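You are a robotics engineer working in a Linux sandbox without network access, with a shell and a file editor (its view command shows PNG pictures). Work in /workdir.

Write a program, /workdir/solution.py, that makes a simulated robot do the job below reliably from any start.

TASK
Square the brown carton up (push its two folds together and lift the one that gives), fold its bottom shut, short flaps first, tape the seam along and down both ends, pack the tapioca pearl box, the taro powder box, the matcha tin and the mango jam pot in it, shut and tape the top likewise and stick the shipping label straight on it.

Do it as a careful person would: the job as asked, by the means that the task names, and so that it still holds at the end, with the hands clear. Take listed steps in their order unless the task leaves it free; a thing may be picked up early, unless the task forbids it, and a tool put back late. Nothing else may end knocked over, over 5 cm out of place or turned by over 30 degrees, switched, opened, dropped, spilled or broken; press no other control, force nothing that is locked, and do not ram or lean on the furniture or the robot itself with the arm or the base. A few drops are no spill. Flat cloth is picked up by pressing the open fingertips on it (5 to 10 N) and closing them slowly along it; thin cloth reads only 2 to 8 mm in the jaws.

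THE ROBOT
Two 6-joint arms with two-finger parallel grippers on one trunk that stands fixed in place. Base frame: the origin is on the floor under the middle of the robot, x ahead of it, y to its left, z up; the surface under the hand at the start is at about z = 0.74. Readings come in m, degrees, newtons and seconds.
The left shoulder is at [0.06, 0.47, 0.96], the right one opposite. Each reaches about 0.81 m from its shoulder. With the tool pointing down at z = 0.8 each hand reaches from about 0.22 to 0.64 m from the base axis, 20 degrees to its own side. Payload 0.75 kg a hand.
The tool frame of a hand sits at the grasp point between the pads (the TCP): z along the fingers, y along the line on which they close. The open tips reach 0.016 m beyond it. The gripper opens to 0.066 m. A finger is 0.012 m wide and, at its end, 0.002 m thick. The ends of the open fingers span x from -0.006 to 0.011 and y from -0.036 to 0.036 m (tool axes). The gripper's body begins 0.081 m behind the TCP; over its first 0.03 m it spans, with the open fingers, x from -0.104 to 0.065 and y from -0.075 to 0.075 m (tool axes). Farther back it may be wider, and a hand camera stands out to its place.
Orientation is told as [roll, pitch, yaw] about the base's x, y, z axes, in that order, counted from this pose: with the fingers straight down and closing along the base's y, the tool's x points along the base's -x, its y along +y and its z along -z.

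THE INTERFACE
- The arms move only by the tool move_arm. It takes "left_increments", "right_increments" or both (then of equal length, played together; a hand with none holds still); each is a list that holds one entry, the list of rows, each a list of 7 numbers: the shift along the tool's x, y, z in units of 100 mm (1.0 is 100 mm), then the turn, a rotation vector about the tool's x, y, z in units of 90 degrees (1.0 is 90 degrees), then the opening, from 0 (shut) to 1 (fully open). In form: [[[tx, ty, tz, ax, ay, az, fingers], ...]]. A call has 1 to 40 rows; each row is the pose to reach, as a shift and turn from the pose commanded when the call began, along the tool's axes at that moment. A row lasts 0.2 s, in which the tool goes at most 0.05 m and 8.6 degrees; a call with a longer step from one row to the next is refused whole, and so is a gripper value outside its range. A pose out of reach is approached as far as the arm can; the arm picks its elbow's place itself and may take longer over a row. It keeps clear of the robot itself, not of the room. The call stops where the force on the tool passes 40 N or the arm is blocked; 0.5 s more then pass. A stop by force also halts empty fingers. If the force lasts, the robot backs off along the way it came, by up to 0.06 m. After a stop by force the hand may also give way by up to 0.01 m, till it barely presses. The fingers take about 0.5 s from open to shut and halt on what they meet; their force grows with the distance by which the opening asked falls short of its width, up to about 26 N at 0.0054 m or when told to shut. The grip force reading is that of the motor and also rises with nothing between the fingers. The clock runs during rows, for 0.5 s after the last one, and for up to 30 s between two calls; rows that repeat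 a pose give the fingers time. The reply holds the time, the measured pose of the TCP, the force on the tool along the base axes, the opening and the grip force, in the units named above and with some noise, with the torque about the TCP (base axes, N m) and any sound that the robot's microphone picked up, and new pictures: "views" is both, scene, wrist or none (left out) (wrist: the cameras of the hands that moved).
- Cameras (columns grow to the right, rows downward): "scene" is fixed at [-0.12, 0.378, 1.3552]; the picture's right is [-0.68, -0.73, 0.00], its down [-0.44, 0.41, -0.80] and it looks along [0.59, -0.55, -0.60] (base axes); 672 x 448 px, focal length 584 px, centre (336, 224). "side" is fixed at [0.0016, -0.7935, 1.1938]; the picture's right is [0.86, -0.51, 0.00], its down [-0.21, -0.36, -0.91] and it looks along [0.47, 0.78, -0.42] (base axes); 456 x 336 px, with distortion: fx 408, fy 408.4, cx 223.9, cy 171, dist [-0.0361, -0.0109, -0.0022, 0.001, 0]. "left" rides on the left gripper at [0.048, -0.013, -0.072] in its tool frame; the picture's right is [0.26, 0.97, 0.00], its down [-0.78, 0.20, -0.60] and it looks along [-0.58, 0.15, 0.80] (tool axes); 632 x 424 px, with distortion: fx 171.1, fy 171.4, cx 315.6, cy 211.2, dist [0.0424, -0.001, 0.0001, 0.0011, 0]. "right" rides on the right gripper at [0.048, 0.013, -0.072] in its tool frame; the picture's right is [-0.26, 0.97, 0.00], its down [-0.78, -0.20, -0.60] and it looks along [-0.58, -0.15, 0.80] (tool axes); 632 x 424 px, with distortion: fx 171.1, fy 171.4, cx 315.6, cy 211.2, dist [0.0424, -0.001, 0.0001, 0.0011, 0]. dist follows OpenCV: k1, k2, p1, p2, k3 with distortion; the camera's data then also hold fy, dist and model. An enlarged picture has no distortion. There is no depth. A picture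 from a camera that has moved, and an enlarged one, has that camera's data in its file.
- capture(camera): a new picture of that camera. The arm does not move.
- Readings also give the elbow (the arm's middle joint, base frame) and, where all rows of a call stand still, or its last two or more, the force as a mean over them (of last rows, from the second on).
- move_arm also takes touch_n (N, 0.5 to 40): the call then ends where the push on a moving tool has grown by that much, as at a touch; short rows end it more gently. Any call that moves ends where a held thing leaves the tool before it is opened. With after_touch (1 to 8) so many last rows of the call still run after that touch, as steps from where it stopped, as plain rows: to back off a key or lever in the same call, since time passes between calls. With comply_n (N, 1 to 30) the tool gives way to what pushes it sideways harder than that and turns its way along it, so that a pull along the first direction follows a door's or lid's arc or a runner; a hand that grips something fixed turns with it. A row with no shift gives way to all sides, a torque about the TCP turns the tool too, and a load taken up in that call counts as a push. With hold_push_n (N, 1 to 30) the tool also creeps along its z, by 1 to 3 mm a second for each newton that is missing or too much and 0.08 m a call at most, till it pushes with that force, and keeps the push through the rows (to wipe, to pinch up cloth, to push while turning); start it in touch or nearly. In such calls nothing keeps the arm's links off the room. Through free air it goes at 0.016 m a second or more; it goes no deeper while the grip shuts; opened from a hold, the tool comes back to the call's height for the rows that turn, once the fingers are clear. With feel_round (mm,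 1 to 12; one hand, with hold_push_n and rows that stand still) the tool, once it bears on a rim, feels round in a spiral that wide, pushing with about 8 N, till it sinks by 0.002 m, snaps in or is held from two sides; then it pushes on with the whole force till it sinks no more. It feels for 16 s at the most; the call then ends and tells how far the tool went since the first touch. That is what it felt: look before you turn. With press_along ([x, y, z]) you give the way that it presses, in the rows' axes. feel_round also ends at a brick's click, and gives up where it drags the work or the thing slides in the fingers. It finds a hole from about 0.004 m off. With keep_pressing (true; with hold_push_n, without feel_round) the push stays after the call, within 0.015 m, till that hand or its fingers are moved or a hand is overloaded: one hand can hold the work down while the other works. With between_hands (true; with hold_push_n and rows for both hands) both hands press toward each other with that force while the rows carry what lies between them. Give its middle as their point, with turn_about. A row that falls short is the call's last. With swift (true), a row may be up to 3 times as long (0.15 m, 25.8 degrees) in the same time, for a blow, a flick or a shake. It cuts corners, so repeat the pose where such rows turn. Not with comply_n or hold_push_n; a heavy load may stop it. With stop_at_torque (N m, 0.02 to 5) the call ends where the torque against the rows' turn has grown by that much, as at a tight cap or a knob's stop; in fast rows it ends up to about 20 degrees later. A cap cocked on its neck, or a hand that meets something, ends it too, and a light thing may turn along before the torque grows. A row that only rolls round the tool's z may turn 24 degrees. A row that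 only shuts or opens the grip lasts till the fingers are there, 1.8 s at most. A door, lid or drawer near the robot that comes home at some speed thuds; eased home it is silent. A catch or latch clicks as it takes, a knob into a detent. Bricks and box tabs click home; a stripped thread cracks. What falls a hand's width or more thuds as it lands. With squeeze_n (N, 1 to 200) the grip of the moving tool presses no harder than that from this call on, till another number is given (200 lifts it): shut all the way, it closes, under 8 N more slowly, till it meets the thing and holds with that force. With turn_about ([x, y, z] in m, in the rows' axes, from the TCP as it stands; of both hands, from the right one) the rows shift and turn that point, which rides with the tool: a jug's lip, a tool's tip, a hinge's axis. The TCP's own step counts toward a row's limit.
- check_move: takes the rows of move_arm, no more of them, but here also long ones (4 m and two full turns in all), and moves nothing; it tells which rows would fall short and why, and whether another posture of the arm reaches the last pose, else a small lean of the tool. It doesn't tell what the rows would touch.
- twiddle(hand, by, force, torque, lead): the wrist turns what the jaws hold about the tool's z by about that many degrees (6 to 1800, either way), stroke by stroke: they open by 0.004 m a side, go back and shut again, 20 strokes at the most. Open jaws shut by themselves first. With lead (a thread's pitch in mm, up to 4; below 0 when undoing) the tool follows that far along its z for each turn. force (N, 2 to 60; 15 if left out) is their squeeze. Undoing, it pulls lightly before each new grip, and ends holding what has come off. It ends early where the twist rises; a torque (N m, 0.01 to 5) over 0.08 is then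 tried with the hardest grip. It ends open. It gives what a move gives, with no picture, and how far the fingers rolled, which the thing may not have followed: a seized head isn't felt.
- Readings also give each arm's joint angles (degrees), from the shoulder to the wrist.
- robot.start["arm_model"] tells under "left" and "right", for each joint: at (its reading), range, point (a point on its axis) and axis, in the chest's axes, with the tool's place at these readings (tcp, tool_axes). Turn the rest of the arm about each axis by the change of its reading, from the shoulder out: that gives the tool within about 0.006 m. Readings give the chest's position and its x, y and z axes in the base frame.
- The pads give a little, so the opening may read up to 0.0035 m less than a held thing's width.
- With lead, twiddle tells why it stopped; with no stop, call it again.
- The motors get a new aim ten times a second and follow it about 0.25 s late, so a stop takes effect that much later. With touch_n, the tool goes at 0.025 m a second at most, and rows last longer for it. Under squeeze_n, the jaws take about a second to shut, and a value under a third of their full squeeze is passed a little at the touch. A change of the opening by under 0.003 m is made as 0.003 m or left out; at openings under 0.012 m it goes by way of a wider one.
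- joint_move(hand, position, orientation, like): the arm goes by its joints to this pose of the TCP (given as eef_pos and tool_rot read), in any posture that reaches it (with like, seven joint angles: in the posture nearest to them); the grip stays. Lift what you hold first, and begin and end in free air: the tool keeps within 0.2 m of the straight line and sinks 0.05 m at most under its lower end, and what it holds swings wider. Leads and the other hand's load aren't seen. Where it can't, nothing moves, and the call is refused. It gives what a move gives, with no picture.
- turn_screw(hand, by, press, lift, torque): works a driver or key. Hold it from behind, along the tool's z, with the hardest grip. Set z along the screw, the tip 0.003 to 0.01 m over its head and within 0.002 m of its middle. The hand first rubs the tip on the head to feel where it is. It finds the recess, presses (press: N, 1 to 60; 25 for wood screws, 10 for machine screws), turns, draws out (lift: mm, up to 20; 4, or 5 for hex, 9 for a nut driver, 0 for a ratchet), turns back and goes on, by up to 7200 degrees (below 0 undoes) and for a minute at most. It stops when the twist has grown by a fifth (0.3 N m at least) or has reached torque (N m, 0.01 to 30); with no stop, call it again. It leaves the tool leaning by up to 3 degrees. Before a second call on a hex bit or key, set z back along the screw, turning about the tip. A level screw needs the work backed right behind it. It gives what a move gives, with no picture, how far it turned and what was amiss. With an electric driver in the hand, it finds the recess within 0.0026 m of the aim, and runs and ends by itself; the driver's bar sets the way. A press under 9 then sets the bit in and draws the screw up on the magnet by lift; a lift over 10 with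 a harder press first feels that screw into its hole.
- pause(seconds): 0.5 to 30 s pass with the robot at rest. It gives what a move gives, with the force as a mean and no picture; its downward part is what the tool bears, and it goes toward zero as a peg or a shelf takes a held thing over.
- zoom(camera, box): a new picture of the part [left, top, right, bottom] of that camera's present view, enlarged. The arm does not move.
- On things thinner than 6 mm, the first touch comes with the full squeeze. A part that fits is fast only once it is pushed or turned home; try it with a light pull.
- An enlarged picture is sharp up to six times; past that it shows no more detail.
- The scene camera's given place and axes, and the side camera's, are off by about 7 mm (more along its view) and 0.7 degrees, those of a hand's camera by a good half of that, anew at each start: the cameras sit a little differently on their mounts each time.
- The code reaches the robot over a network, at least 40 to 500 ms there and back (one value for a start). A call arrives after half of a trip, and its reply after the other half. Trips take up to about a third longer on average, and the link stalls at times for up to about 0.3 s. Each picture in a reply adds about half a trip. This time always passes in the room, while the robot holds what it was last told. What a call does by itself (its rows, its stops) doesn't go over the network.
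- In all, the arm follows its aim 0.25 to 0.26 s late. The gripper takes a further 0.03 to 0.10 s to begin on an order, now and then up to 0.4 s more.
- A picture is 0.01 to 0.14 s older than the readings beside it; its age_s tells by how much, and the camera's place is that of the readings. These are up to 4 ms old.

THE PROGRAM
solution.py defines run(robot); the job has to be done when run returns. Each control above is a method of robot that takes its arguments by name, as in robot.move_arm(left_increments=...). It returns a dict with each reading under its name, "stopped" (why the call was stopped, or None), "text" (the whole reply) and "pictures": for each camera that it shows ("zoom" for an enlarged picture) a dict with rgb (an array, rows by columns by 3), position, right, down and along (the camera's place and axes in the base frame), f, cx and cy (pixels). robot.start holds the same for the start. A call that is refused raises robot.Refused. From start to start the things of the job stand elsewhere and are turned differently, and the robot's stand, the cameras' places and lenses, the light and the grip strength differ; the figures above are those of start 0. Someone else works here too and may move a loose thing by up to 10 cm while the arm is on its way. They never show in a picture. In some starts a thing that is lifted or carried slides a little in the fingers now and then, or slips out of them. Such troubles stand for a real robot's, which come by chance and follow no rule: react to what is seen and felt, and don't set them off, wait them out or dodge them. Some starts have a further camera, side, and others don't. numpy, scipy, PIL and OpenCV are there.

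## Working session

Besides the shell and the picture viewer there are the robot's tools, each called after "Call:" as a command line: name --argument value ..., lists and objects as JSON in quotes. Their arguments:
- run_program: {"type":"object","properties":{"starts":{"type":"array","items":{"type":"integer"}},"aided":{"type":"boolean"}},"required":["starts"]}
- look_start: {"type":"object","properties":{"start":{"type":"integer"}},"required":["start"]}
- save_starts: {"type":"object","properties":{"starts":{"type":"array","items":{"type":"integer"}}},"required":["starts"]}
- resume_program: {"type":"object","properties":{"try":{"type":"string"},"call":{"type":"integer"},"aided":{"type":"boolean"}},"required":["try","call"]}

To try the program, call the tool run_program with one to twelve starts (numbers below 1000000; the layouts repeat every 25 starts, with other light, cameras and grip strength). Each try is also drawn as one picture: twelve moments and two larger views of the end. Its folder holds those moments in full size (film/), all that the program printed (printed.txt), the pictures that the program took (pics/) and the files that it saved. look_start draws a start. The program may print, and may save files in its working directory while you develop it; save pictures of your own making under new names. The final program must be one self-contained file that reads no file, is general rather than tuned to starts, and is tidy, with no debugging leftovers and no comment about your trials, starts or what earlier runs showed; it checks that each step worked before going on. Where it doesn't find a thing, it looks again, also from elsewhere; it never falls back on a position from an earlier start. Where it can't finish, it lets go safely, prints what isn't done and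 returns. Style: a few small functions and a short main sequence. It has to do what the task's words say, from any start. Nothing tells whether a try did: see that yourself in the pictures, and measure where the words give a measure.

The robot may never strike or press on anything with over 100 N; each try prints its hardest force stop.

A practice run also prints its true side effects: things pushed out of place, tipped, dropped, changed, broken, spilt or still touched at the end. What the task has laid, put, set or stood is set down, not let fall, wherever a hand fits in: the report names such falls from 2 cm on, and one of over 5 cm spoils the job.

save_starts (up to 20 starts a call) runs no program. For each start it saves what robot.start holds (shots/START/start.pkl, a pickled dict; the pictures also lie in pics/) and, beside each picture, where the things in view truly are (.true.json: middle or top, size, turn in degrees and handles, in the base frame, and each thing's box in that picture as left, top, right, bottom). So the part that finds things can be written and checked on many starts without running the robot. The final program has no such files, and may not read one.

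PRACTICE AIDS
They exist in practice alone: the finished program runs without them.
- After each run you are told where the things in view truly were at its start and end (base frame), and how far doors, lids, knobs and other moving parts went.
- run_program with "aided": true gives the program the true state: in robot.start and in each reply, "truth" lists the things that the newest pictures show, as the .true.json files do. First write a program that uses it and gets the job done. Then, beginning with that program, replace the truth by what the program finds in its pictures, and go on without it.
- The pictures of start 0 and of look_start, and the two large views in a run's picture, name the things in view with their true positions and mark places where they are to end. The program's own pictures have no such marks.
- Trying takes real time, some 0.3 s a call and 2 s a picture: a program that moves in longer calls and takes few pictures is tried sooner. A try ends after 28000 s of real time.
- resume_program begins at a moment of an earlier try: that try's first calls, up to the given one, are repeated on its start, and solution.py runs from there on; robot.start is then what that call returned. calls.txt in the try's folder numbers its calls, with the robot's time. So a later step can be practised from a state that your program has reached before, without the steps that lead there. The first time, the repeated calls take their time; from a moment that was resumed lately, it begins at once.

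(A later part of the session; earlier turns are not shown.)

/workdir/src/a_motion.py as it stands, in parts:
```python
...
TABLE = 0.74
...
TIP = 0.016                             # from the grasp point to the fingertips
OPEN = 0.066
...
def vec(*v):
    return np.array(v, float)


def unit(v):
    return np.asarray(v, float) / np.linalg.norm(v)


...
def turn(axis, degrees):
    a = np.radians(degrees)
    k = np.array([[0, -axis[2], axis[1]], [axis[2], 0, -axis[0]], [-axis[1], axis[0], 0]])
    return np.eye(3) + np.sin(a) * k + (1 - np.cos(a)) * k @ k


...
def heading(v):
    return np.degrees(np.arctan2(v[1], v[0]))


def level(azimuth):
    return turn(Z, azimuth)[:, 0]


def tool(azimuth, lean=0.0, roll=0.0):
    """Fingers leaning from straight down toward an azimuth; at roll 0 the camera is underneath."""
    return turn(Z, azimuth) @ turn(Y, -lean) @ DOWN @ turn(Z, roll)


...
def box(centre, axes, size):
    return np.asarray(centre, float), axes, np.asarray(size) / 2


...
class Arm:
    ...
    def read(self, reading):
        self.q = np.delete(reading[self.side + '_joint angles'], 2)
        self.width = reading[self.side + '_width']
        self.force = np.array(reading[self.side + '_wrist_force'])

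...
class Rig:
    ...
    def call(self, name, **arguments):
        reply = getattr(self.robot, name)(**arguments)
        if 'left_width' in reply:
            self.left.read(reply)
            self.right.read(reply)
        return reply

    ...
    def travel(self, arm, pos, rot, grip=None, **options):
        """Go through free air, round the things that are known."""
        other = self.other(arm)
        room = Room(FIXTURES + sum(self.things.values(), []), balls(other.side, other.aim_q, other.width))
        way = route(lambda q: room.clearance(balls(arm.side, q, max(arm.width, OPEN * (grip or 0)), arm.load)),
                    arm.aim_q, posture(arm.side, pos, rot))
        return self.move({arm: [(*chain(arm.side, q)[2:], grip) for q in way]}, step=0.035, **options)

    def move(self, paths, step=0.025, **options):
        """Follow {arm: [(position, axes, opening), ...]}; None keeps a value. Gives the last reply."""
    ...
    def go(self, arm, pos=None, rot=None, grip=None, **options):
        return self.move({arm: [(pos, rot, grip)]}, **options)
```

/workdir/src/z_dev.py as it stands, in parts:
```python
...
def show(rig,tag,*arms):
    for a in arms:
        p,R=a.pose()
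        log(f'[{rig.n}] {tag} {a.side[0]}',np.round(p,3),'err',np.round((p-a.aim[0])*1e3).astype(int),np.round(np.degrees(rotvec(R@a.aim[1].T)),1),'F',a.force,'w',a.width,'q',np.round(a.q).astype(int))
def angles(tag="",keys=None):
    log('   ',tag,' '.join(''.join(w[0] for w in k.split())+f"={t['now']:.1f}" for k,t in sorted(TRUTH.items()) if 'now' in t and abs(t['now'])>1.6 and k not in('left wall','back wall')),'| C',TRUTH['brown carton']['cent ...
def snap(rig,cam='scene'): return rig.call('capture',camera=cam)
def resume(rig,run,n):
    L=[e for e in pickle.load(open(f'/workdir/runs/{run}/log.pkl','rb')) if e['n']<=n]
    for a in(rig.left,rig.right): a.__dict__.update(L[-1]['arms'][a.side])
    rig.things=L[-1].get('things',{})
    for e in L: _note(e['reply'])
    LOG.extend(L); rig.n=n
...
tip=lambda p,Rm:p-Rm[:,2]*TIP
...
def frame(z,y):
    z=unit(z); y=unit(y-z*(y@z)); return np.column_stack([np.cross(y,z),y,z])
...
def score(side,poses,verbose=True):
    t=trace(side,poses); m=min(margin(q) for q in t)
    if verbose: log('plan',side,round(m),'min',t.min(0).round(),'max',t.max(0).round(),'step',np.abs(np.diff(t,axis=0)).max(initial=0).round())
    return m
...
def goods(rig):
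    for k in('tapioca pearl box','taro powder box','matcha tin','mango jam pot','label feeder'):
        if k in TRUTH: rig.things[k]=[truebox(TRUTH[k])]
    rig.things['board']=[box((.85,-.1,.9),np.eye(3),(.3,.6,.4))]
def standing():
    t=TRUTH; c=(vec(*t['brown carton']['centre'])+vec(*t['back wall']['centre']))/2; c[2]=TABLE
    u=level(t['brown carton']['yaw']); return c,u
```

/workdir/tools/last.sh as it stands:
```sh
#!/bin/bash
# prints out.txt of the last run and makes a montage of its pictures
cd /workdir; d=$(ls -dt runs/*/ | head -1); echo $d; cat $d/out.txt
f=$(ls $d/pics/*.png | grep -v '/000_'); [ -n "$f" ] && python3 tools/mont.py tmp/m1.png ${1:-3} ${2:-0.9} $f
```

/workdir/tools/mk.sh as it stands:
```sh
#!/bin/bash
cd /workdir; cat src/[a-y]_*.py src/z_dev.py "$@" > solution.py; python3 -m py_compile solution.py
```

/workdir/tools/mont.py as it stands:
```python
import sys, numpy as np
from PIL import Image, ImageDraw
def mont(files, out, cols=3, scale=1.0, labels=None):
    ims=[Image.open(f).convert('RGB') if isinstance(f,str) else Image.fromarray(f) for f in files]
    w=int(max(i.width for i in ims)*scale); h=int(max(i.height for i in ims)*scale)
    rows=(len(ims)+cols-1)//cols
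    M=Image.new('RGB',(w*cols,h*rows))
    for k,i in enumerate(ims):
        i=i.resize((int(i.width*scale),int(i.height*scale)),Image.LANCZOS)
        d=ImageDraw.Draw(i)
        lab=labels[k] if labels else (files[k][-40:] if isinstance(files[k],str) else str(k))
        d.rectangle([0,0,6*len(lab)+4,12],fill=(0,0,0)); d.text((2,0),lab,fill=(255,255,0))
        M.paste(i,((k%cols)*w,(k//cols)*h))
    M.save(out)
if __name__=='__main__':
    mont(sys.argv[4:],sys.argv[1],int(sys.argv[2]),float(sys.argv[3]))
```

```bash
cd /workdir && tools/last.sh 4 0.6
```

```text
runs/031_start9/
    down rw=81.5 | C [0.302, -0.218, 0.876] -90.0 90
[ 0.388  -0.2305  0.74  ] [ 0. -1.  0.]
{'name': 'brown carton left bottom flap', 'centre': [0.388, -0.109, 0.966], 'handles': [[0.415, -0.113, 1.001]], 'moves': 'turns', 'axis': [0.99, -0.15, 0.0], 'pivot': [0.388, -0.109, 0.923], 'now': 0.0, 'shut_open': [90.0, 0.0]} [ 0.1478 -0.989   0.    ]
plan right 41 min [ 22.  10.  71.   0.  58. -29.] max [ 49.  24. 114.  72.  85.  41.] step 9.0
    15 lbf=12.1 rw=85.9 | C [0.329, -0.242, 0.877] -78.0 90
[69]  r [ 0.371 -0.126  0.983] err [ 0 -1  0] [-0.1  0.1 -0.3] F [4.  3.4 0.7] w 0.0027 q [43 15 85 11 71 32]
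[-0.35, -0.09, -0.02]
    open rw=85.9 | C [0.331, -0.253, 0.876] -77.0 90
    back rw=85.9 | C [0.331, -0.253, 0.876] -77.0 90
    30 lbf=25.9 rw=85.3 | C [0.33, -0.254, 0.877] -77.0 90
[74]  r [ 0.374 -0.153  0.979] err [0 0 1] [-0.2 -0.3 -0.1] F [3.6 2.1 0.2] w 0.0027 q [34  9 98 29 62 14]
[-0.33, -0.07, 0.0]
    open lbf=9.1 rw=85.3 | C [0.334, -0.27, 0.876] -76.0 90
    back lbf=9.1 rw=85.3 | C [0.334, -0.27, 0.876] -76.0 90
    45 lbf=39.6 rw=84.8 | C [0.334, -0.27, 0.877] -76.0 90
[79]  r [ 0.377 -0.183  0.97 ] err [ 0 -1  2] [-0.2 -0.4 -0.4] F [1.1 0.5 3.2] w 0.0031 q [ 24   8 109  50  60 -10]
[-0.38, 0.0, -0.06]
    open lbf=17.5 rw=85.0 | C [0.337, -0.283, 0.876] -76.0 90
    back lbf=17.5 rw=85.0 | C [0.337, -0.283, 0.876] -76.0 90
    62 fbf=-5.8 lbf=59.0 rw=86.7 | C [0.332, -0.283, 0.876] -77.0 90
[85]  r [ 0.38  -0.207  0.954] err [-1  0  0] [-0.   0.4 -0.1] F [0.7 0.  4.9] w 0.0027 q [ 15  13 116  69  69 -33]
[-0.37, 0.07, 0.11]
    open fbf=-3.6 lbf=35.7 rw=86.6 | C [0.329, -0.286, 0.876] -78.0 90
    back lbf=28.6 rw=86.4 | C [0.329, -0.287, 0.876] -78.0 90
     lbf=28.6 rw=86.4 | C [0.329, -0.287, 0.876] -78.0 90
```

View /workdir/tmp/m1.png

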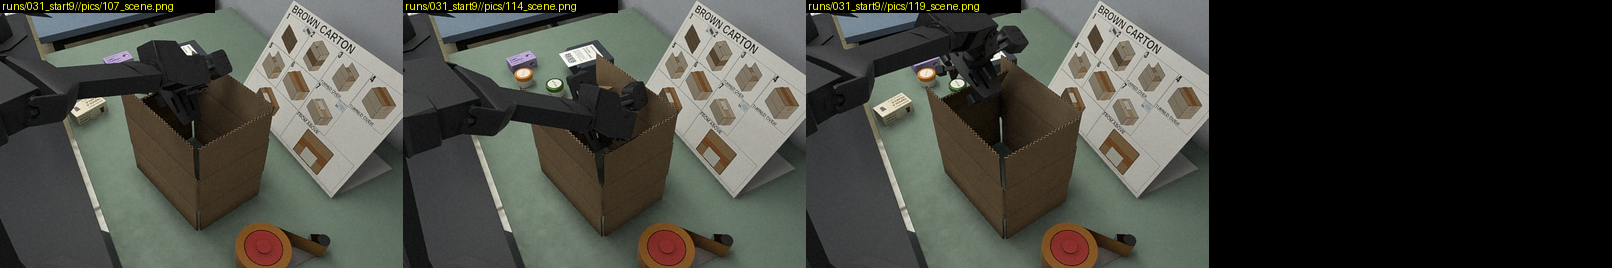

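```bash
cd /workdir
cat >> src/z_dev.py <<'E'
def flap(name):
    t=TRUTH[name]; c,u=standing(); h=vec(*t['pivot']); e=unit(vec(*t['axis'][:2],0)); n=np.cross(e,Z)
    if (c-h)@n<0: n=-n
    return h,n,t['now']
E
cat > exp/e12.py <<'E'
def fold(rig,R,name,holds,side):
    h,n,now=flap(name); e=np.cross(Z,n); s=e*np.sign(e@side)
    R0=tool(heading(s),25); out=np.sign(R0[:,1]@-n)
    def pinch(a,r=.066):
        T=turn(e,a); return h+.02*s+T@(r*Z-.002*n),T@R0
    def press(a,lean,w=OPEN,r=.052):
        Rm=turn(e,lean)@R0
        return h+.027*s+turn(e,a)@(r*Z-.0037*n)-Rm[:,1]*out*w/2-Rm[:,2]*TIP,Rm,w/OPEN
    score('right',[pinch(0,.12),pinch(0),pinch(30),pinch(58),press(60,0),press(135,0)])
    rig.travel(R,*pinch(0,.12),grip=.5)
    rig.go(R,*pinch(0),step=.012); rig.go(R,grip=0); angles('pinched')
    rig.move({R:[(*pinch(j),None) for j in np.linspace(0,58,10)[1:]]},step=.015); angles(58); show(rig,'',R)
    rig.move({R:[press(58+k*2,58-k*4,.004+k*.004) for k in range(1,8)]+[press(75,15,.03),press(80,0,.03)]},step=.012); angles('rolled'); show(rig,'',R); snap(rig)
    def arc(a,b): rig.move({R:[press(j,0,.03) for j in np.linspace(a,b,7)[1:]]},step=.012); angles(b)
    prev=80
    for top,T in holds:
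        arc(prev,top); show(rig,'',R)
        while T>0: rig.call('pause',seconds=min(T,30)); T-=30
        arc(top,60); prev=60
    rig.go(R,R.aim[0]+.09*Z); snap(rig)
def main(rig):
    resume(rig,'028_start9',63); L,R=rig.left,rig.right
    rig.go(R,grip=.5); rig.go(R,R.aim[0]-.07*R.aim[1][:,2]); angles('down')
    c,u=standing(); w=np.cross(Z,u)
    goods(rig); rig.things['carton']=[box(c+.1365*Z,turn(Z,heading(u)),(.27,.18,.273))]
    fold(rig,R,'left bottom flap',[(120,0),(140,0),(140,15),(140,30),(140,60)],Y)
    fold(rig,R,'right bottom flap',[(160,0),(160,20)],Y)
E
tools/mk.sh exp/e12.py
```

```text
(no output)
```

Call:
resume_program --try "028_start9" --call 63 --aided true

```text
start 9: the program ran to its end; ended at 360 s after 37 calls; force stops 0; side effects: parcel left bottom is still touched; picture: runs/032_start9/film.png
truly, at the start (base frame, m): brown carton middle [0.39, -0.105, 0.742], turned -90.0 degrees; tapioca pearl box middle [0.25, 0.088, 0.76], turned -162.0 degrees; brown carton inside top [0.345, -0.105, 0.828], turned -90.0 degrees; taro powder box middle [0.399, 0.269, 0.758], turned 6.0 degrees; matcha tin middle [0.445, 0.09, 0.76], turned -90.0 degrees; mango jam pot middle [0.379, 0.181, 0.76], turned -120.0 degrees; shipping label middle [0.555, 0.14, 0.815], turned -90.0 degrees; brown carton left bottom flap middle [0.3, -0.07, 0.749], turned to 0.0 degrees (shut 90.0, open 0.0); brown carton front bottom flap middle [0.296, -0.105, 0.742], turned to 0.0 degrees (shut 90.0, open 0.0); brown carton left wall middle [0.39, -0.07, 0.749], turned to 2.0 degrees (shut 90.0, open 0.0); label feeder middle [0.581, 0.14, 0.777], turned -90.0 degrees; brown carton back bottom flap middle [0.296, -0.275, 0.752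], turned to 0.0 degrees (shut 90.0, open 0.0); brown carton left top flap middle [0.48, -0.07, 0.749], turned to 0.0 degrees (shut 90.0, open 0.0); brown carton back wall middle [0.39, -0.275, 0.752], turned to 178.0 degrees (shut 90.0, open 0.0); brown carton front top flap middle [0.484, -0.105, 0.742], turned to 0.0 degrees (shut 90.0, open 0.0); brown carton right bottom flap middle [0.3, -0.31, 0.745], turned to -0.0 degrees (shut 90.0, open 0.0)
truly, at the end (base frame, m): brown carton middle [0.445, -0.061, 1.044], turned 132.0 degrees; tapioca pearl box middle [0.25, 0.088, 0.76], turned -162.0 degrees; brown carton inside top [0.36, -0.106, 1.058], turned 132.0 degrees; taro powder box middle [0.399, 0.269, 0.758], turned 6.0 degrees; matcha tin middle [0.445, 0.09, 0.76], turned -90.0 degrees; mango jam pot middle [0.379, 0.181, 0.76], turned -120.0 degrees; shipping label middle [0.555, 0.14, 0.815], turned -90.0 degrees; brown carton front bottom flap middle [0.379, -0.014, 1.093], turned to -1.5 degrees (shut 90.0, open 0.0); brown carton right bottom flap middle [0.299, -0.052, 0.99], turned to 42.9 degrees (shut 90.0, open 0.0); brown carton back bottom flap middle [0.265, -0.145, 1.061], turned to -2.3 degrees (shut 90.0, open 0.0); brown carton left bottom flap middle [0.365, -0.124, 1.166], turned to 18.0 degrees (shut 90.0, open 0.0); brown carton back wall middle [0.332, -0.189, 1.012], turned to 95.6 degrees (shut 90.0, open 0.0); brown carton right wall middle [0.346, -0.077, 0.925], turned to 84.4 degrees (shut 90.0, open 0.0); brown carton left wall middle [0.431, -0.173, 1.132], turned to 84.4 degrees (shut 90.0, open 0.0); brown carton front top flap middle [0.51, -0.107, 0.996], turned to 0.7 degrees (shut 90.0, open 0.0); brown carton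 right top flap middle [0.409, -0.121, 0.879], turned to 1.3 degrees (shut 90.0, open 0.0)
truly, parts that move: brown carton left bottom flap turns from 90 (shut) to 0 (open) degrees: 0 at the start, -0.6 to 51.8 on the way, 18 at the end; brown carton front bottom flap turns from 90 (shut) to 0 (open) degrees: 0 at the start, -5.7 to 0 on the way, -1.5 at the end; brown carton left wall turns from 90 (shut) to 0 (open) degrees: 2 at the start, 2 to 87.8 on the way, 84.4 at the end; brown carton back bottom flap turns from 90 (shut) to 0 (open) degrees: 0 at the start, -4.3 to 0 on the way, -2.3 at the end; brown carton left top flap turns from 90 (shut) to 0 (open) degrees: 0 at the start, 0 to 1.3 on the way, 1 at the end; brown carton back wall turns from 90 (shut) to 0 (open) degrees: 178 at the start, 92.2 to 178 on the way, 95.6 at the end; brown carton front top flap turns from 90 (shut) to 0 (open) degrees: 0 at the start, 0 to 6.7 on the way, 0.7 at the end; brown carton right bottom flap turns from 90 (shut) to 0 (open) degrees: -0 at the start, -0.5 to 55.1 on the way, 42.9 at the end
```

```bash
cd /workdir && tools/last.sh 4 0.6
```

```text
runs/032_start9/
    down rw=81.7 | C [0.465, -0.068, 0.876] 165.0 90
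plan right 24 min [ 26.  19.  44. -84.  33. -43.] max [ 49.  36. 102.  18.  81.  33.] step 15.0
    pinched rw=81.7 | C [0.466, -0.068, 0.876] 165.0 90
    58 fbf=-5.7 lbf=51.8 rw=83.0 | C [0.467, -0.066, 0.876] 164.0 90
[69]  r [ 0.506 -0.14   0.962] err [1 0 2] [ 0.9 -0.1 -0.5] F [0.2 0.6 4.4] w 0.0032 q [ 50  21 102 -86  38  34]
    rolled fbf=-1.8 lbf=44.3 rw=85.1 | C [0.45, -0.059, 0.876] 165.0 90
[70]  r [ 0.506 -0.139  0.965] err [10 -4 15] [ 0.7 -2.5  0.2] F [-1.2 -3.3  7.8] w 0.0313 q [ 32  25  76  14  56 -41]
    120 fbf=-2.0 ftf=6.7 lbf=50.1 rw=85.5 | C [0.456, -0.051, 0.879] 164.0 90
[72]  r [ 0.511 -0.131  0.96 ] err [11  6 45] [ 3.  -5.6  0.8] F [-3.  -2.5 27.3] w 0.034 q [ 33  25  79  16  50 -44]
[73] STOP stopped in row 6 (right hand): the held thing left the tool; the commanded pose is now the measured one
    60 lbf=25.4 rw=84.1 | C [0.433, -0.053, 0.876] 164.0 90
    140 btf=-1.9 fbf=-1.8 ftf=2.4 lbf=49.0 rw=84.1 | C [0.453, -0.059, 0.897] 164.0 91
[74]  r [ 0.529 -0.145  0.944] err [20 -4 44] [ 2.3 -6.6  1.3] F [-1.  -4.4 30.8] w 0.0338 q [ 30  27  78  17  49 -48]
[75] STOP stopped in row 11 (right hand): the held thing left the tool; the commanded pose is now the measured one
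    60 lbf=21.0 rw=84.1 | C [0.422, -0.05, 0.876] 163.0 90
    140 fbf=-2.6 lbf=47.9 rw=84.1 | C [0.455, -0.056, 0.899] 160.0 91
[76]  r [ 0.529 -0.146  0.94 ] err [20 -5 40] [ 2.3 -5.8  0.2] F [-1.4 -4.6 28.9] w 0.0338 q [ 30  28  78  17  49 -46]
[78] STOP stopped in row 10 (right hand): the held thing left the tool; the commanded pose is now the measured one
    60 lbf=17.4 rw=84.1 | C [0.429, -0.042, 0.876] 157.0 90
    140 fbf=-3.2 lbf=41.5 rw=84.1 | C [0.461, -0.055, 0.902] 154.0 92
[79]  r [ 0.53  -0.151  0.934] err [ 21 -10  34] [ 2.1 -4.9 -0.9] F [-0.2 -6.5 27.4] w 0.033 q [ 30  28  79  17  49 -46]
[81] STOP stopped in row 11 (right hand): the held thing left the tool; the commanded pose is now the measured one
    60 lbf=15.0 rw=84.1 | C [0.437, -0.037, 0.876] 151.0 90
    140 btf=-3.3 fbf=-2.7 ftf=3.3 lbf=40.9 rw=84.1 | C [0.468, -0.053, 0.904] 151.0 92
[82]  r [ 0.532 -0.153  0.933] err [ 23 -12  33] [ 2.1 -4.8 -1.1] F [ 0.8 -6.4 25.7] w 0.0325 q [ 30  28  78  17  49 -46]
[85] STOP stopped in row 9 (right hand): the held thing left the tool; the commanded pose is now the measured one
    60 lbf=14.8 rw=84.1 | C [0.435, -0.03, 0.876] 149.0 90
plan right 32 min [ 36.  12.  81.  -6.  37. -39.] max [ 65.  24. 100.  70.  66.  14.] step 9.0
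    pinched lbf=17.3 rw=84.0 | C [0.435, -0.03, 0.877] 149.0 90
    58 bbf=-4.3 lbf=17.3 rbf=55.1 rw=84.5 | C [0.435, -0.032, 0.876] 149.0 90
[91]  r [ 0.333 -0.054  0.954] err [-3  1 -6] [0.1 0.1 0.5] F [0.3 0.5 5.3] w 0.0027 q [ 37  24  98  68  66 -39]
    rolled ftf=3.7 lbf=17.3 rbf=50.1 rw=87.8 | C [0.438, -0.029, 0.876] 149.0 90
[92]  r [ 0.337 -0.05   0.965] err [-8 11 15] [ 2.9 -0.2  0.5] F [-2.4  0.5 10.8] w 0.0321 q [57 13 95 -2 44  4]
[94] STOP stopped in row 12 (right hand): the held thing left the tool; the commanded pose is now the measured one
    160 lbf=11.4 rbf=45.4 rtf=2.2 rw=85.4 | C [0.454, -0.02, 0.898] 179.0 86
[94]  r [ 0.319 -0.043  0.881] err [0 0 0] [0. 0. 0.] F [-0.5 -0.4 -0.2] w 0.0299 q [ 60  20 101  -6  34  10]
    60 lbf=14.4 rbf=43.1 rtf=2.2 rw=85.3 | C [0.382, -0.041, 0.91] -165.0 72
    160 bbf=-2.6 fbf=-3.0 lbf=44.4 rbf=43.0 rw=84.1 | C [0.391, -0.044, 0.911] 177.0 77
[96]  r [ 0.321 -0.04   0.898] err [-1  3  8] [ 0.7 -0.5  0.8] F [-0.1  1.2  4.4] w 0.0299 q [ 60  19 100  -6  35  10]
    60 bbf=-2.3 lbf=18.2 rbf=42.9 rw=84.4 | C [0.426, -0.048, 0.95] 138.0 93
```

View /workdir/tmp/m1.png

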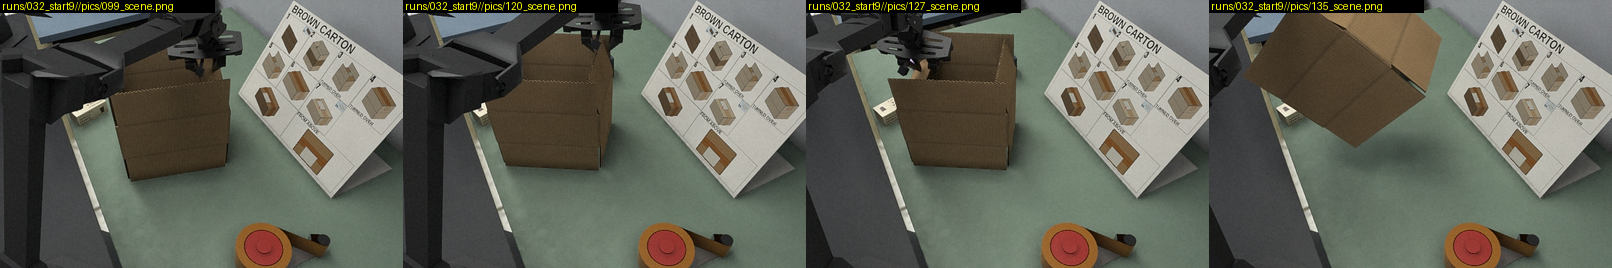

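```bash
cd /workdir && python3 - <<'E'
s=open('exp/e12.py').read()
s=s.replace("rig.move({R:[press(58+k*2,58-k*4,.004+k*.004) for k in range(1,8)]+[press(75,15,.03),press(80,0,.03)]},step=.012)","rig.move({R:[press(58+k,58,.004+k*.0077) for k in range(1,9)]},step=.006); angles('opened'); rig.move({R:[press(66+k*3,58-k*9.6) for k in range(1,7)]},step=.015)")
s=s.replace("press(j,0,.03)","press(j,0)").replace("prev=80","prev=84")
s=s.replace("resume(rig,'028_start9',63)","resume(rig,'032_start9',65)").replace("    rig.go(R,grip=.5); rig.go(R,R.aim[0]-.07*R.aim[1][:,2]); angles('down')\n","")
s=s.replace("[(120,0),(140,0),(140,15),(140,30),(140,60)]","[(110,0),(135,0),(135,15),(135,30)]").replace("[(160,0),(160,20)]","[(155,0),(155,20)]")
open('exp/e12.py','w').write(s)
E
tools/mk.sh exp/e12.py
```

```text
(no output)
```

Call:
resume_program --try "032_start9" --call 65 --aided true

```text
start 9: the program ran to its end; ended at 284 s after 33 calls; force stops 0; side effects: none; picture: runs/033_start9/film.png
truly, at the start (base frame, m): brown carton middle [0.39, -0.105, 0.742], turned -90.0 degrees; tapioca pearl box middle [0.25, 0.088, 0.76], turned -162.0 degrees; brown carton inside top [0.345, -0.105, 0.828], turned -90.0 degrees; taro powder box middle [0.399, 0.269, 0.758], turned 6.0 degrees; matcha tin middle [0.445, 0.09, 0.76], turned -90.0 degrees; mango jam pot middle [0.379, 0.181, 0.76], turned -120.0 degrees; shipping label middle [0.555, 0.14, 0.815], turned -90.0 degrees; brown carton left bottom flap middle [0.3, -0.07, 0.749], turned to 0.0 degrees (shut 90.0, open 0.0); brown carton front bottom flap middle [0.296, -0.105, 0.742], turned to 0.0 degrees (shut 90.0, open 0.0); brown carton left wall middle [0.39, -0.07, 0.749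], turned to 2.0 degrees (shut 90.0, open 0.0); label feeder middle [0.581, 0.14, 0.777], turned -90.0 degrees; brown carton back bottom flap middle [0.296, -0.275, 0.752], turned to 0.0 degrees (shut 90.0, open 0.0); brown carton left top flap middle [0.48, -0.07, 0.749], turned to 0.0 degrees (shut 90.0, open 0.0); brown carton back wall middle [0.39, -0.275, 0.752], turned to 178.0 degrees (shut 90.0, open 0.0); brown carton front top flap middle [0.484, -0.105, 0.742], turned to 0.0 degrees (shut 90.0, open 0.0); brown carton right bottom flap middle [0.3, -0.31, 0.745], turned to -0.0 degrees (shut 90.0, open 0.0)
truly, at the end (base frame, m): brown carton middle [0.535, -0.096, 0.876], turned 160.0 degrees; tapioca pearl box middle [0.25, 0.088, 0.76], turned -162.0 degrees; brown carton inside top [0.505, -0.177, 0.921], turned 160.0 degrees; taro powder box middle [0.399, 0.269, 0.758], turned 6.0 degrees; matcha tin middle [0.445, 0.09, 0.76], turned -90.0 degrees; mango jam pot middle [0.379, 0.181, 0.76], turned -120.0 degrees; shipping label middle [0.555, 0.14, 0.815], turned -90.0 degrees; brown carton right bottom flap middle [0.403, -0.14, 0.963], turned to 23.2 degrees (shut 90.0, open 0.0); brown carton front bottom flap middle [0.535, -0.095, 0.97], turned to -1.3 degrees (shut 90.0, open 0.0); brown carton right wall middle [0.387, -0.134, 0.876], turned to 87.5 degrees (shut 90.0, open 0.0); brown carton back bottom flap middle [0.467, -0.257, 0.97], turned to -1.3 degrees (shut 90.0, open 0.0); brown carton left bottom flap middle [0.576, -0.202, 0.932], turned to 78.7 degrees (shut 90.0, open 0.0); brown carton back wall middle [0.468, -0.256, 0.876], turned to 92.5 degrees (shut 90.0, open 0.0); brown carton right top flap middle [0.388, -0.134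, 0.787], turned to 1.1 degrees (shut 90.0, open 0.0); brown carton left wall middle [0.616, -0.219, 0.876], turned to 87.5 degrees (shut 90.0, open 0.0); brown carton front top flap middle [0.535, -0.096, 0.783], turned to -0.3 degrees (shut 90.0, open 0.0)
truly, parts that move: brown carton left bottom flap turns from 90 (shut) to 0 (open) degrees: 0 at the start, -0.6 to 133.2 on the way, 78.7 at the end; brown carton front bottom flap turns from 90 (shut) to 0 (open) degrees: 0 at the start, -5.7 to 0 on the way, -1.3 at the end; brown carton left wall turns from 90 (shut) to 0 (open) degrees: 2 at the start, 2 to 87.8 on the way, 87.5 at the end; brown carton back bottom flap turns from 90 (shut) to 0 (open) degrees: 0 at the start, -3.5 to 0 on the way, -1.3 at the end; brown carton left top flap turns from 90 (shut) to 0 (open) degrees: 0 at the start, 0 to 1.3 on the way, 1.2 at the end; brown carton back wall turns from 90 (shut) to 0 (open) degrees: 178 at the start, 92.2 to 178 on the way, 92.5 at the end; brown carton front top flap turns from 90 (shut) to 0 (open) degrees: 0 at the start, -0.4 to 3.9 on the way, -0.3 at the end; brown carton right bottom flap turns from 90 (shut) to 0 (open) degrees: -0 at the start, -0.8 to 53.6 on the way, 23.2 at the end
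```

```bash
cd /workdir && tools/last.sh 4 0.6
```

```text
runs/033_start9/
plan right 24 min [ 26.  19.  44. -84.  33. -43.] max [ 49.  36. 102.  18.  81.  33.] step 15.0
    pinched rw=81.7 | C [0.466, -0.068, 0.876] 165.0 90
    58 fbf=-5.7 lbf=51.8 rw=83.0 | C [0.467, -0.066, 0.876] 164.0 90
[69]  r [ 0.507 -0.141  0.961] err [ 1 -1  1] [ 0.8  0.1 -0.4] F [0.9 0.2 4. ] w 0.0032 q [ 50  21 102 -86  38  34]
    opened fbf=-4.0 ftf=2.0 lbf=49.7 rw=83.9 | C [0.462, -0.058, 0.876] 163.0 90
    rolled fbf=-2.0 lbf=50.3 rw=85.5 | C [0.454, -0.053, 0.876] 163.0 90
[71]  r [ 0.488 -0.131  0.961] err [ 9 -4 14] [ 0.9 -2.2  0.1] F [-1.2 -2.1  8.4] w 0.066 q [ 34  23  80  14  54 -39]
    110 ftf=2.3 lbf=102.3 rw=87.8 | C [0.455, -0.048, 0.876] 161.0 90
[73]  r [ 0.485 -0.129  0.932] err [5 0 8] [ 0.6 -1.5  0.3] F [1.3 0.4 9.1] w 0.0656 q [ 35  25  83  15  50 -41]
    60 lbf=52.4 rw=87.6 | C [0.449, -0.049, 0.876] 161.0 90
    135 lbf=133.2 rw=86.9 | C [0.466, -0.045, 0.876] 158.0 90
[75]  r [ 0.488 -0.127  0.91 ] err [-1  6  7] [ 0.4 -0.9  0.8] F [1.2 0.6 6.8] w 0.0653 q [ 34  28  83  16  49 -42]
    60 lbf=70.5 rw=87.7 | C [0.468, -0.048, 0.876] 158.0 90
    135 lbf=131.8 rw=87.1 | C [0.473, -0.047, 0.876] 157.0 90
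[77]  r [ 0.487 -0.13   0.905] err [-3  3  2] [0.1 0.  0.6] F [-5.8 -2.2  4.6] w 0.0651 q [ 34  28  83  16  49 -42]
    60 lbf=78.9 rw=87.7 | C [0.477, -0.048, 0.876] 157.0 90
    135 lbf=127.7 rw=87.2 | C [0.484, -0.049, 0.876] 157.0 90
[80]  r [ 0.488 -0.13   0.903] err [-2  2  0] [-0.  -0.3  0.7] F [-3.  -2.3  3.3] w 0.0653 q [ 34  28  83  16  48 -43]
    60 lbf=78.9 rw=87.7 | C [0.485, -0.05, 0.876] 157.0 90
plan right 35 min [ 29.  11.  77.   5.  41. -38.] max [ 53.  35.  95.  61.  85. -12.] step 8.0
    pinched lbf=78.8 rw=87.5 | C [0.485, -0.049, 0.877] 157.0 90
    58 lbf=79.0 rbf=53.6 rw=87.5 | C [0.485, -0.049, 0.877] 157.0 90
[88]  r [ 0.395 -0.087  0.961] err [ 1 -1  1] [ 0.2 -0.9  0.1] F [-4.  -2.7  1.8] w 0.0029 q [ 29  35  77  59  85 -38]
[89] TEXT the right wrist leant on something, up to 5 N
    opened bbf=-3.5 lbf=94.0 rbf=41.9 rw=87.7 | C [0.501, -0.054, 0.876] 157.0 90
[90] TEXT the right wrist leant on something, up to 5 N
    rolled lbf=78.9 rbf=14.6 rw=87.5 | C [0.533, -0.088, 0.876] 149.0 90
[90]  r [ 0.42  -0.097  0.947] err [-1  1  1] [-0.2 -0.   0.3] F [4.  4.5 0.9] w 0.0658 q [ 43  19  89  11  49 -28]
    155 btf=-3.5 ftf=3.9 lbf=78.9 rbf=41.0 rw=87.5 | C [0.497, -0.063, 0.909] 145.0 89
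[92]  r [ 0.382 -0.055  0.93 ] err [-16  32  39] [ 5.4 -1.3 -0.1] F [-6.9  4.9 27.7] w 0.066 q [ 49  19  95  13  38 -24]
    60 lbf=78.9 rbf=18.0 rw=87.5 | C [0.535, -0.101, 0.876] 143.0 90
    155 lbf=81.2 rbf=30.1 rw=87.6 | C [0.528, -0.127, 0.919] 138.0 88
[94]  r [ 0.396 -0.087  0.891] err [-2  0 -1] [-0.1  0.2  0.1] F [-0.5  1.2  1.3] w 0.0656 q [ 46  22  97  11  39 -26]
    60 lbf=78.7 rbf=23.2 rw=87.5 | C [0.535, -0.096, 0.876] 160.0 90
```

View /workdir/tmp/m1.png

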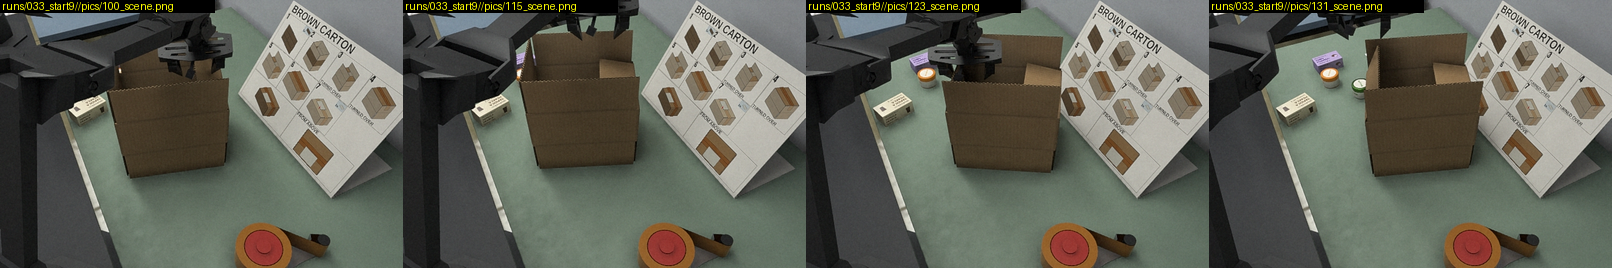

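```bash
cd /workdir
cat > exp/e12.py <<'E'
HINGE=.1865
def short_flap(rig,c,a,end,top=150):
    R=rig.right; b=np.cross(Z,a); n=-end*a; h=c+end*.12*a+(HINGE-.0035)*Z; e=np.cross(Z,n)
    R0=tool(heading(b),28)
    def pinch(k,r=.066):
        T=turn(e,k); return h-.02*b+T@(r*Z-.002*n),T@R0
    def press(k,lean,w=OPEN,r=.053):
        Rm=turn(e,lean)@R0; out=np.sign(Rm[:,1]@-n)
        return h-.0125*b+turn(e,k)@(r*Z-.0037*n)-Rm[:,1]*out*w/2-Rm[:,2]*TIP,Rm,w/OPEN
    rig.travel(R,*pinch(0,.12),grip=1)
    rig.go(R,*pinch(0),step=.012); rig.go(R,grip=0); angles('pinched')
    rig.move({R:[(*pinch(j),None) for j in np.linspace(0,30,6)[1:]]},step=.015); angles(30); show(rig,'',rig.left,R)
    rig.move({R:[press(30+k,30-2*k,.004+k*.0077) for k in range(1,9)]},step=.008); angles('opened')
    rig.move({R:[press(k,np.interp(k,[38,60],[14,0])) for k in np.linspace(45,top,12)]},step=.012); angles(top); show(rig,'',rig.left,R); snap(rig)
    rig.call('pause',seconds=12)
    rig.move({R:[press(k,0) for k in np.linspace(top,70,6)[1:]]}); rig.go(R,R.aim[0]+.1*Z); angles('free')
def long_flaps(rig,c,a):
    L,R=rig.left,rig.right; b=np.cross(Z,a)
    def at(s,k,gap=.0037,r=.055):
        n=-s*b; Rm=tool(heading(n)+(35 if s>0 else 0),np.interp(k,[0,90],[62,55]))
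        return tip(c-.02*a+s*.085*b+HINGE*Z+turn(np.cross(Z,n),k)@(r*Z-gap*n),Rm),Rm,float(s<0)
    for arm,s in((L,1),(R,-1)):
        score(arm.side,[at(s,0,.04),at(s,45),at(s,90)]); rig.travel(arm,*at(s,0,.04))
    prev=0
    for k in(0,15,30,60,90,105):
        rig.move({arm:[at(s,j) for j in np.linspace(prev,k,int((k-prev)/6)+2)[1:]] for arm,s in((L,1),(R,-1))},step=.01); angles(k); show(rig,'',L,R); prev=k
    snap(rig); rig.call('pause',seconds=15)
    rig.move({arm:[at(s,j) for j in(80,60,40)]+[at(s,40,.05)] for arm,s in((L,1),(R,-1))}); angles('free'); snap(rig)
def main(rig):
    resume(rig,'032_start9',65); L,R=rig.left,rig.right
    a=-level(TRUTH['brown carton']['yaw']); b=np.cross(Z,a); c=vec(*TRUTH['brown carton']['centre'][:2],TABLE)-.08675*b
    goods(rig); rig.things['carton']=[box(c+.1365*Z,turn(Z,heading(a)),(.27,.18,.273))]
    RL=tool(heading(a),45); p=c+.08675*b-.075*a+(HINGE+.068)*Z
    rig.travel(L,p-.06*RL[:,2],RL,grip=.6); rig.go(L,p,step=.012); rig.go(L,grip=0); L.push=-4*Z; rig.go(L); show(rig,'hold',L)
    short_flap(rig,c,a,1); short_flap(rig,c,a,-1)
    L.push=0*Z; rig.go(L); rig.go(L,grip=.6); rig.go(L,p-.06*RL[:,2])
    a=-level(TRUTH['brown carton']['yaw']); c,_=standing()
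    long_flaps(rig,c,a)
E
tools/mk.sh exp/e12.py
```

```text
(no output)
```

Call:
resume_program --try "032_start9" --call 65 --aided true

```text
start 9: the program ran to its end; ended at 276 s after 40 calls; force stops 2, the hardest at 50 N; side effects: parcel front bottom is still touched; picture: runs/034_start9/film.png
truly, at the start (base frame, m): brown carton middle [0.39, -0.105, 0.742], turned -90.0 degrees; tapioca pearl box middle [0.25, 0.088, 0.76], turned -162.0 degrees; brown carton inside top [0.345, -0.105, 0.828], turned -90.0 degrees; taro powder box middle [0.399, 0.269, 0.758], turned 6.0 degrees; matcha tin middle [0.445, 0.09, 0.76], turned -90.0 degrees; mango jam pot middle [0.379, 0.181, 0.76], turned -120.0 degrees; shipping label middle [0.555, 0.14, 0.815], turned -90.0 degrees; brown carton left bottom flap middle [0.3, -0.07, 0.749], turned to 0.0 degrees (shut 90.0, open 0.0); brown carton front bottom flap middle [0.296, -0.105, 0.742], turned to 0.0 degrees (shut 90.0, open 0.0); brown carton left wall middle [0.39, -0.07, 0.749], turned to 2.0 degrees (shut 90.0, open 0.0); label feeder middle [0.581, 0.14, 0.777], turned -90.0 degrees; brown carton back bottom flap middle [0.296, -0.275, 0.752], turned to 0.0 degrees (shut 90.0, open 0.0); brown carton left top flap middle [0.48, -0.07, 0.749], turned to 0.0 degrees (shut 90.0, open 0.0); brown carton back wall middle [0.39, -0.275, 0.752], turned to 178.0 degrees (shut 90.0, open 0.0); brown carton front top flap middle [0.484, -0.105, 0.742], turned to 0.0 degrees (shut 90.0, open 0.0); brown carton right bottom flap middle [0.3, -0.31, 0.745], turned to -0.0 degrees (shut 90.0, open 0.0)
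truly, at the end (base frame, m): brown carton middle [0.475, -0.056, 0.878], turned 168.0 degrees; tapioca pearl box middle [0.25, 0.088, 0.76], turned -162.0 degrees; brown carton inside top [0.457, -0.142, 0.922], turned 168.0 degrees; taro powder box middle [0.399, 0.269, 0.758], turned 6.0 degrees; matcha tin middle [0.445, 0.09, 0.76], turned -90.0 degrees; mango jam pot middle [0.379, 0.181, 0.76], turned -120.0 degrees; shipping label middle [0.555, 0.14, 0.815], turned -90.0 degrees; brown carton front bottom flap middle [0.475, -0.056, 0.972], turned to -1.6 degrees (shut 90.0, open 0.0); brown carton back bottom flap middle [0.332, -0.153, 0.97], turned to 1.4 degrees (shut 90.0, open 0.0); brown carton left bottom flap middle [0.52, -0.13, 0.967], turned to 4.5 degrees (shut 90.0, open 0.0); brown carton right bottom flap middle [0.285, -0.078, 0.967], turned to -1.3 degrees (shut 90.0, open 0.0); brown carton back wall middle [0.332, -0.153, 0.876], turned to 135.0 degrees (shut 90.0, open 0.0); brown carton left wall middle [0.522, -0.131, 0.877], turned to 45.0 degrees (shut 90.0, open 0.0); brown carton right wall middle [0.285, -0.078, 0.877], turned to 45.0 degrees (shut 90.0, open 0.0); brown carton front top flap middle [0.476, -0.055, 0.784], turned to 0.5 degrees (shut 90.0, open 0.0); brown carton back top flap middle [0.332, -0.151, 0.783], turned to -0.1 degrees (shut 90.0, open 0.0)
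truly, parts that move: brown carton left bottom flap turns from 90 (shut) to 0 (open) degrees: 0 at the start, -0.6 to 26.8 on the way, 4.5 at the end; brown carton front bottom flap turns from 90 (shut) to 0 (open) degrees: 0 at the start, -2.6 to 0.3 on the way, -1.6 at the end; brown carton left wall turns from 90 (shut) to 0 (open) degrees: 2 at the start, 2 to 89.8 on the way, 45 at the end; brown carton back bottom flap turns from 90 (shut) to 0 (open) degrees: 0 at the start, -4.2 to 4.5 on the way, 1.4 at the end; brown carton left top flap turns from 90 (shut) to 0 (open) degrees: 0 at the start, -1.4 to 1.3 on the way, -1.4 at the end; brown carton back wall turns from 90 (shut) to 0 (open) degrees: 178 at the start, 90.2 to 178 on the way, 135 at the end; brown carton front top flap turns from 90 (shut) to 0 (open) degrees: 0 at the start, -0.2 to 2.8 on the way, 0.5 at the end; brown carton right bottom flap turns from 90 (shut) to 0 (open) degrees: -0 at the start, -4.1 to 0.4 on the way, -1.3 at the end
```

```bash
cd /workdir && tools/last.sh 3 0.7
```

```text
runs/034_start9/
[69] hold l [ 0.394 -0.05   0.996] err [ 1 -2  2] [-0.2 -0.2 -0.3] F [-1.5  2.9  5. ] w 0.0026 q [ 67  35  61 -38  59  63]
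    pinched rw=89.8 | C [0.465, -0.07, 0.876] 165.0 90
    30 lbf=26.8 rw=89.6 | C [0.465, -0.07, 0.876] 165.0 90
[73]  l [ 0.394 -0.051  0.997] err [ 2 -2  2] [-0.2 -0.1 -0.3] F [-0.7  2.5  3.3] w 0.0026 q [ 67  35  61 -38  59  63]
[73]  r [ 0.523 -0.194  0.983] err [0 0 1] [ 0.6  0.5 -0.8] F [5.5 3.6 1.5] w 0.0027 q [ 31  13  96   0  30 -51]
    opened lbf=11.6 rw=78.2 | C [0.465, -0.071, 0.876] 164.0 90
[75] STOP stopped in row 16 (right hand): the force on the tool passed its limit at 40 N (the readings are from after the stop); the commanded pose is now the m
    150 bbf=-2.0 fbf=-2.4 ftf=2.8 lbf=11.6 rw=67.5 | C [0.471, -0.064, 0.878] 166.0 90
[75]  l [ 0.402 -0.045  1.   ] err [9 4 6] [-0.9 -0.1  1.4] F [-2.1  3.3  0.4] w 0.0026 q [ 66  35  61 -38  60  64]
[75]  r [ 0.496 -0.176  0.948] err [0 0 0] [0. 0. 0.] F [2.6 1.3 6.2] w 0.066 q [ 26  20  90  28  49 -63]
    free fbf=-2.5 lbf=9.9 rw=63.4 | C [0.468, -0.068, 0.879] 165.0 91
    pinched fbf=-2.4 lbf=9.7 rw=63.5 | C [0.468, -0.068, 0.878] 165.0 91
    30 bbf=-4.2 fbf=-2.1 lbf=9.6 rw=64.9 | C [0.468, -0.068, 0.878] 165.0 91
[83]  l [ 0.397 -0.048  0.998] err [4 0 4] [-0.8  0.2  0.7] F [-0.9 -0.6  1.5] w 0.0026 q [ 66  35  61 -37  60  64]
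[83]  r [ 0.342 -0.146  0.982] err [-10   2   1] [-0.2 -0.   1.9] F [-3.7 -0.3  2. ] w 0.0 q [ 32  13  97  40  74 -51]
    opened lbf=9.6 rw=68.6 | C [0.468, -0.068, 0.878] 165.0 91
[85] STOP stopped in row 15 (right hand): the force on the tool passed its limit at 50 N (the readings are from after the stop); the commanded pose is now the m
    150 bbf=-1.7 btf=-3.7 lbf=9.5 rw=70.1 | C [0.471, -0.068, 0.878] 162.0 90
[85]  l [ 0.401 -0.046  0.999] err [8 3 4] [-0.  -0.2  0.4] F [ 0.   2.2 -1.1] w 0.0027 q [ 66  35  61 -38  60  63]
[85]  r [ 0.4   -0.153  0.944] err [0 0 0] [0. 0. 0.] F [-1.9 -1.6  2.9] w 0.066 q [ 36   9 107  27  41 -54]
    free fbf=-2.0 lbf=9.0 rw=76.6 | C [0.469, -0.066, 0.881] 166.0 92
plan left 13 min [ 44.  22.  75.  41.  18. -91.] max [ 54.  37.  94.  80.  22. -48.] step 13.0
plan right 36 min [   6.   -4.  122.   77.   41. -118.] max [  24.    8.  131.   80.   58. -112.] step 5.0
    0 lbf=9.0 rw=76.9 | C [0.471, -0.062, 0.876] 166.0 90
[96]  l [ 0.431 -0.033  1.002] err [ 4  3 13] [-1.4 -0.7  0.8] F [-2.7  3.7  1. ] w 0.0 q [ 47  24  89  78  18 -87]
[96]  r [ 0.393 -0.234  0.994] err [7 1 5] [-0.4 -1.4  1.4] F [-3.5 -1.8  0.3] w 0.066 q [  13   -1  126   77   54 -116]
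    15 bbf=4.5 lbf=9.0 rw=68.9 | C [0.477, -0.064, 0.876] 167.0 90
[97]  l [ 0.44  -0.038  1.002] err [16 12 13] [-1.3 -0.8  2.3] F [-2.   6.2  0.1] w 0.0 q [ 47  25  86  68  18 -76]
[97]  r [ 0.397 -0.223  0.992] err [ 7 -2  3] [-0.5 -1.4  0.7] F [-4.2 -3.4  0.3] w 0.066 q [  15   -1  125   76   52 -114]
    30 bbf=4.3 fbf=-2.2 lbf=5.6 rw=46.2 | C [0.49, -0.089, 0.876] 167.0 90
[98]  l [ 0.432 -0.057  0.997] err [11  6 13] [-1.3 -0.8  1.4] F [-2.7  5.2  0.5] w 0.0 q [ 49  27  83  60  18 -68]
[98]  r [ 0.399 -0.209  0.989] err [ 6 -2  5] [-0.5 -1.6  1.3] F [-4.  -2.1  0. ] w 0.066 q [  18    1  123   76   50 -112]
    60 bbf=3.1 fbf=-1.8 lbf=3.3 rw=27.3 | C [0.504, -0.114, 0.876] 167.0 90
[99]  l [ 0.426 -0.079  0.981] err [11  6 16] [-1.2 -0.7  1.6] F [-2.3  4.3  0.5] w 0.0 q [ 52  31  78  48  18 -54]
[99]  r [ 0.404 -0.188  0.97 ] err [ 6 -2  4] [-0.6 -1.7  1.3] F [-3.3 -2.6 -0.1] w 0.066 q [  22    4  121   76   45 -111]
    90 bbf=2.2 fbf=-1.9 lbf=2.9 rw=18.5 | C [0.507, -0.125, 0.876] 167.0 90
[100]  l [ 0.425 -0.089  0.955] err [11  4 15] [-1.3 -0.5  1.5] F [-4.2  5.1  0.9] w 0.0 q [ 52  35  75  43  18 -50]
[100]  r [ 0.408 -0.177  0.947] err [7 0 7] [-0.5 -2.1  1.2] F [-2.2 -3.2 -0.2] w 0.066 q [  24    8  120   77   42 -113]
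    105 fbf=-1.9 lbf=2.8 rw=18.1 | C [0.507, -0.125, 0.876] 168.0 90
[101]  l [ 0.422 -0.09   0.939] err [ 8  3 14] [-1.4 -0.4  1.1] F [ 1.9 -0.5  1.9] w 0.0 q [ 53  36  76  49  16 -56]
[101]  r [ 0.406 -0.177  0.932] err [5 1 7] [-0.3 -1.6  1.2] F [-0.1 -1.   3.5] w 0.066 q [  24   10  122   80   41 -117]
    free lbf=4.5 rw=44.9 | C [0.476, -0.057, 0.878] 168.0 91
```

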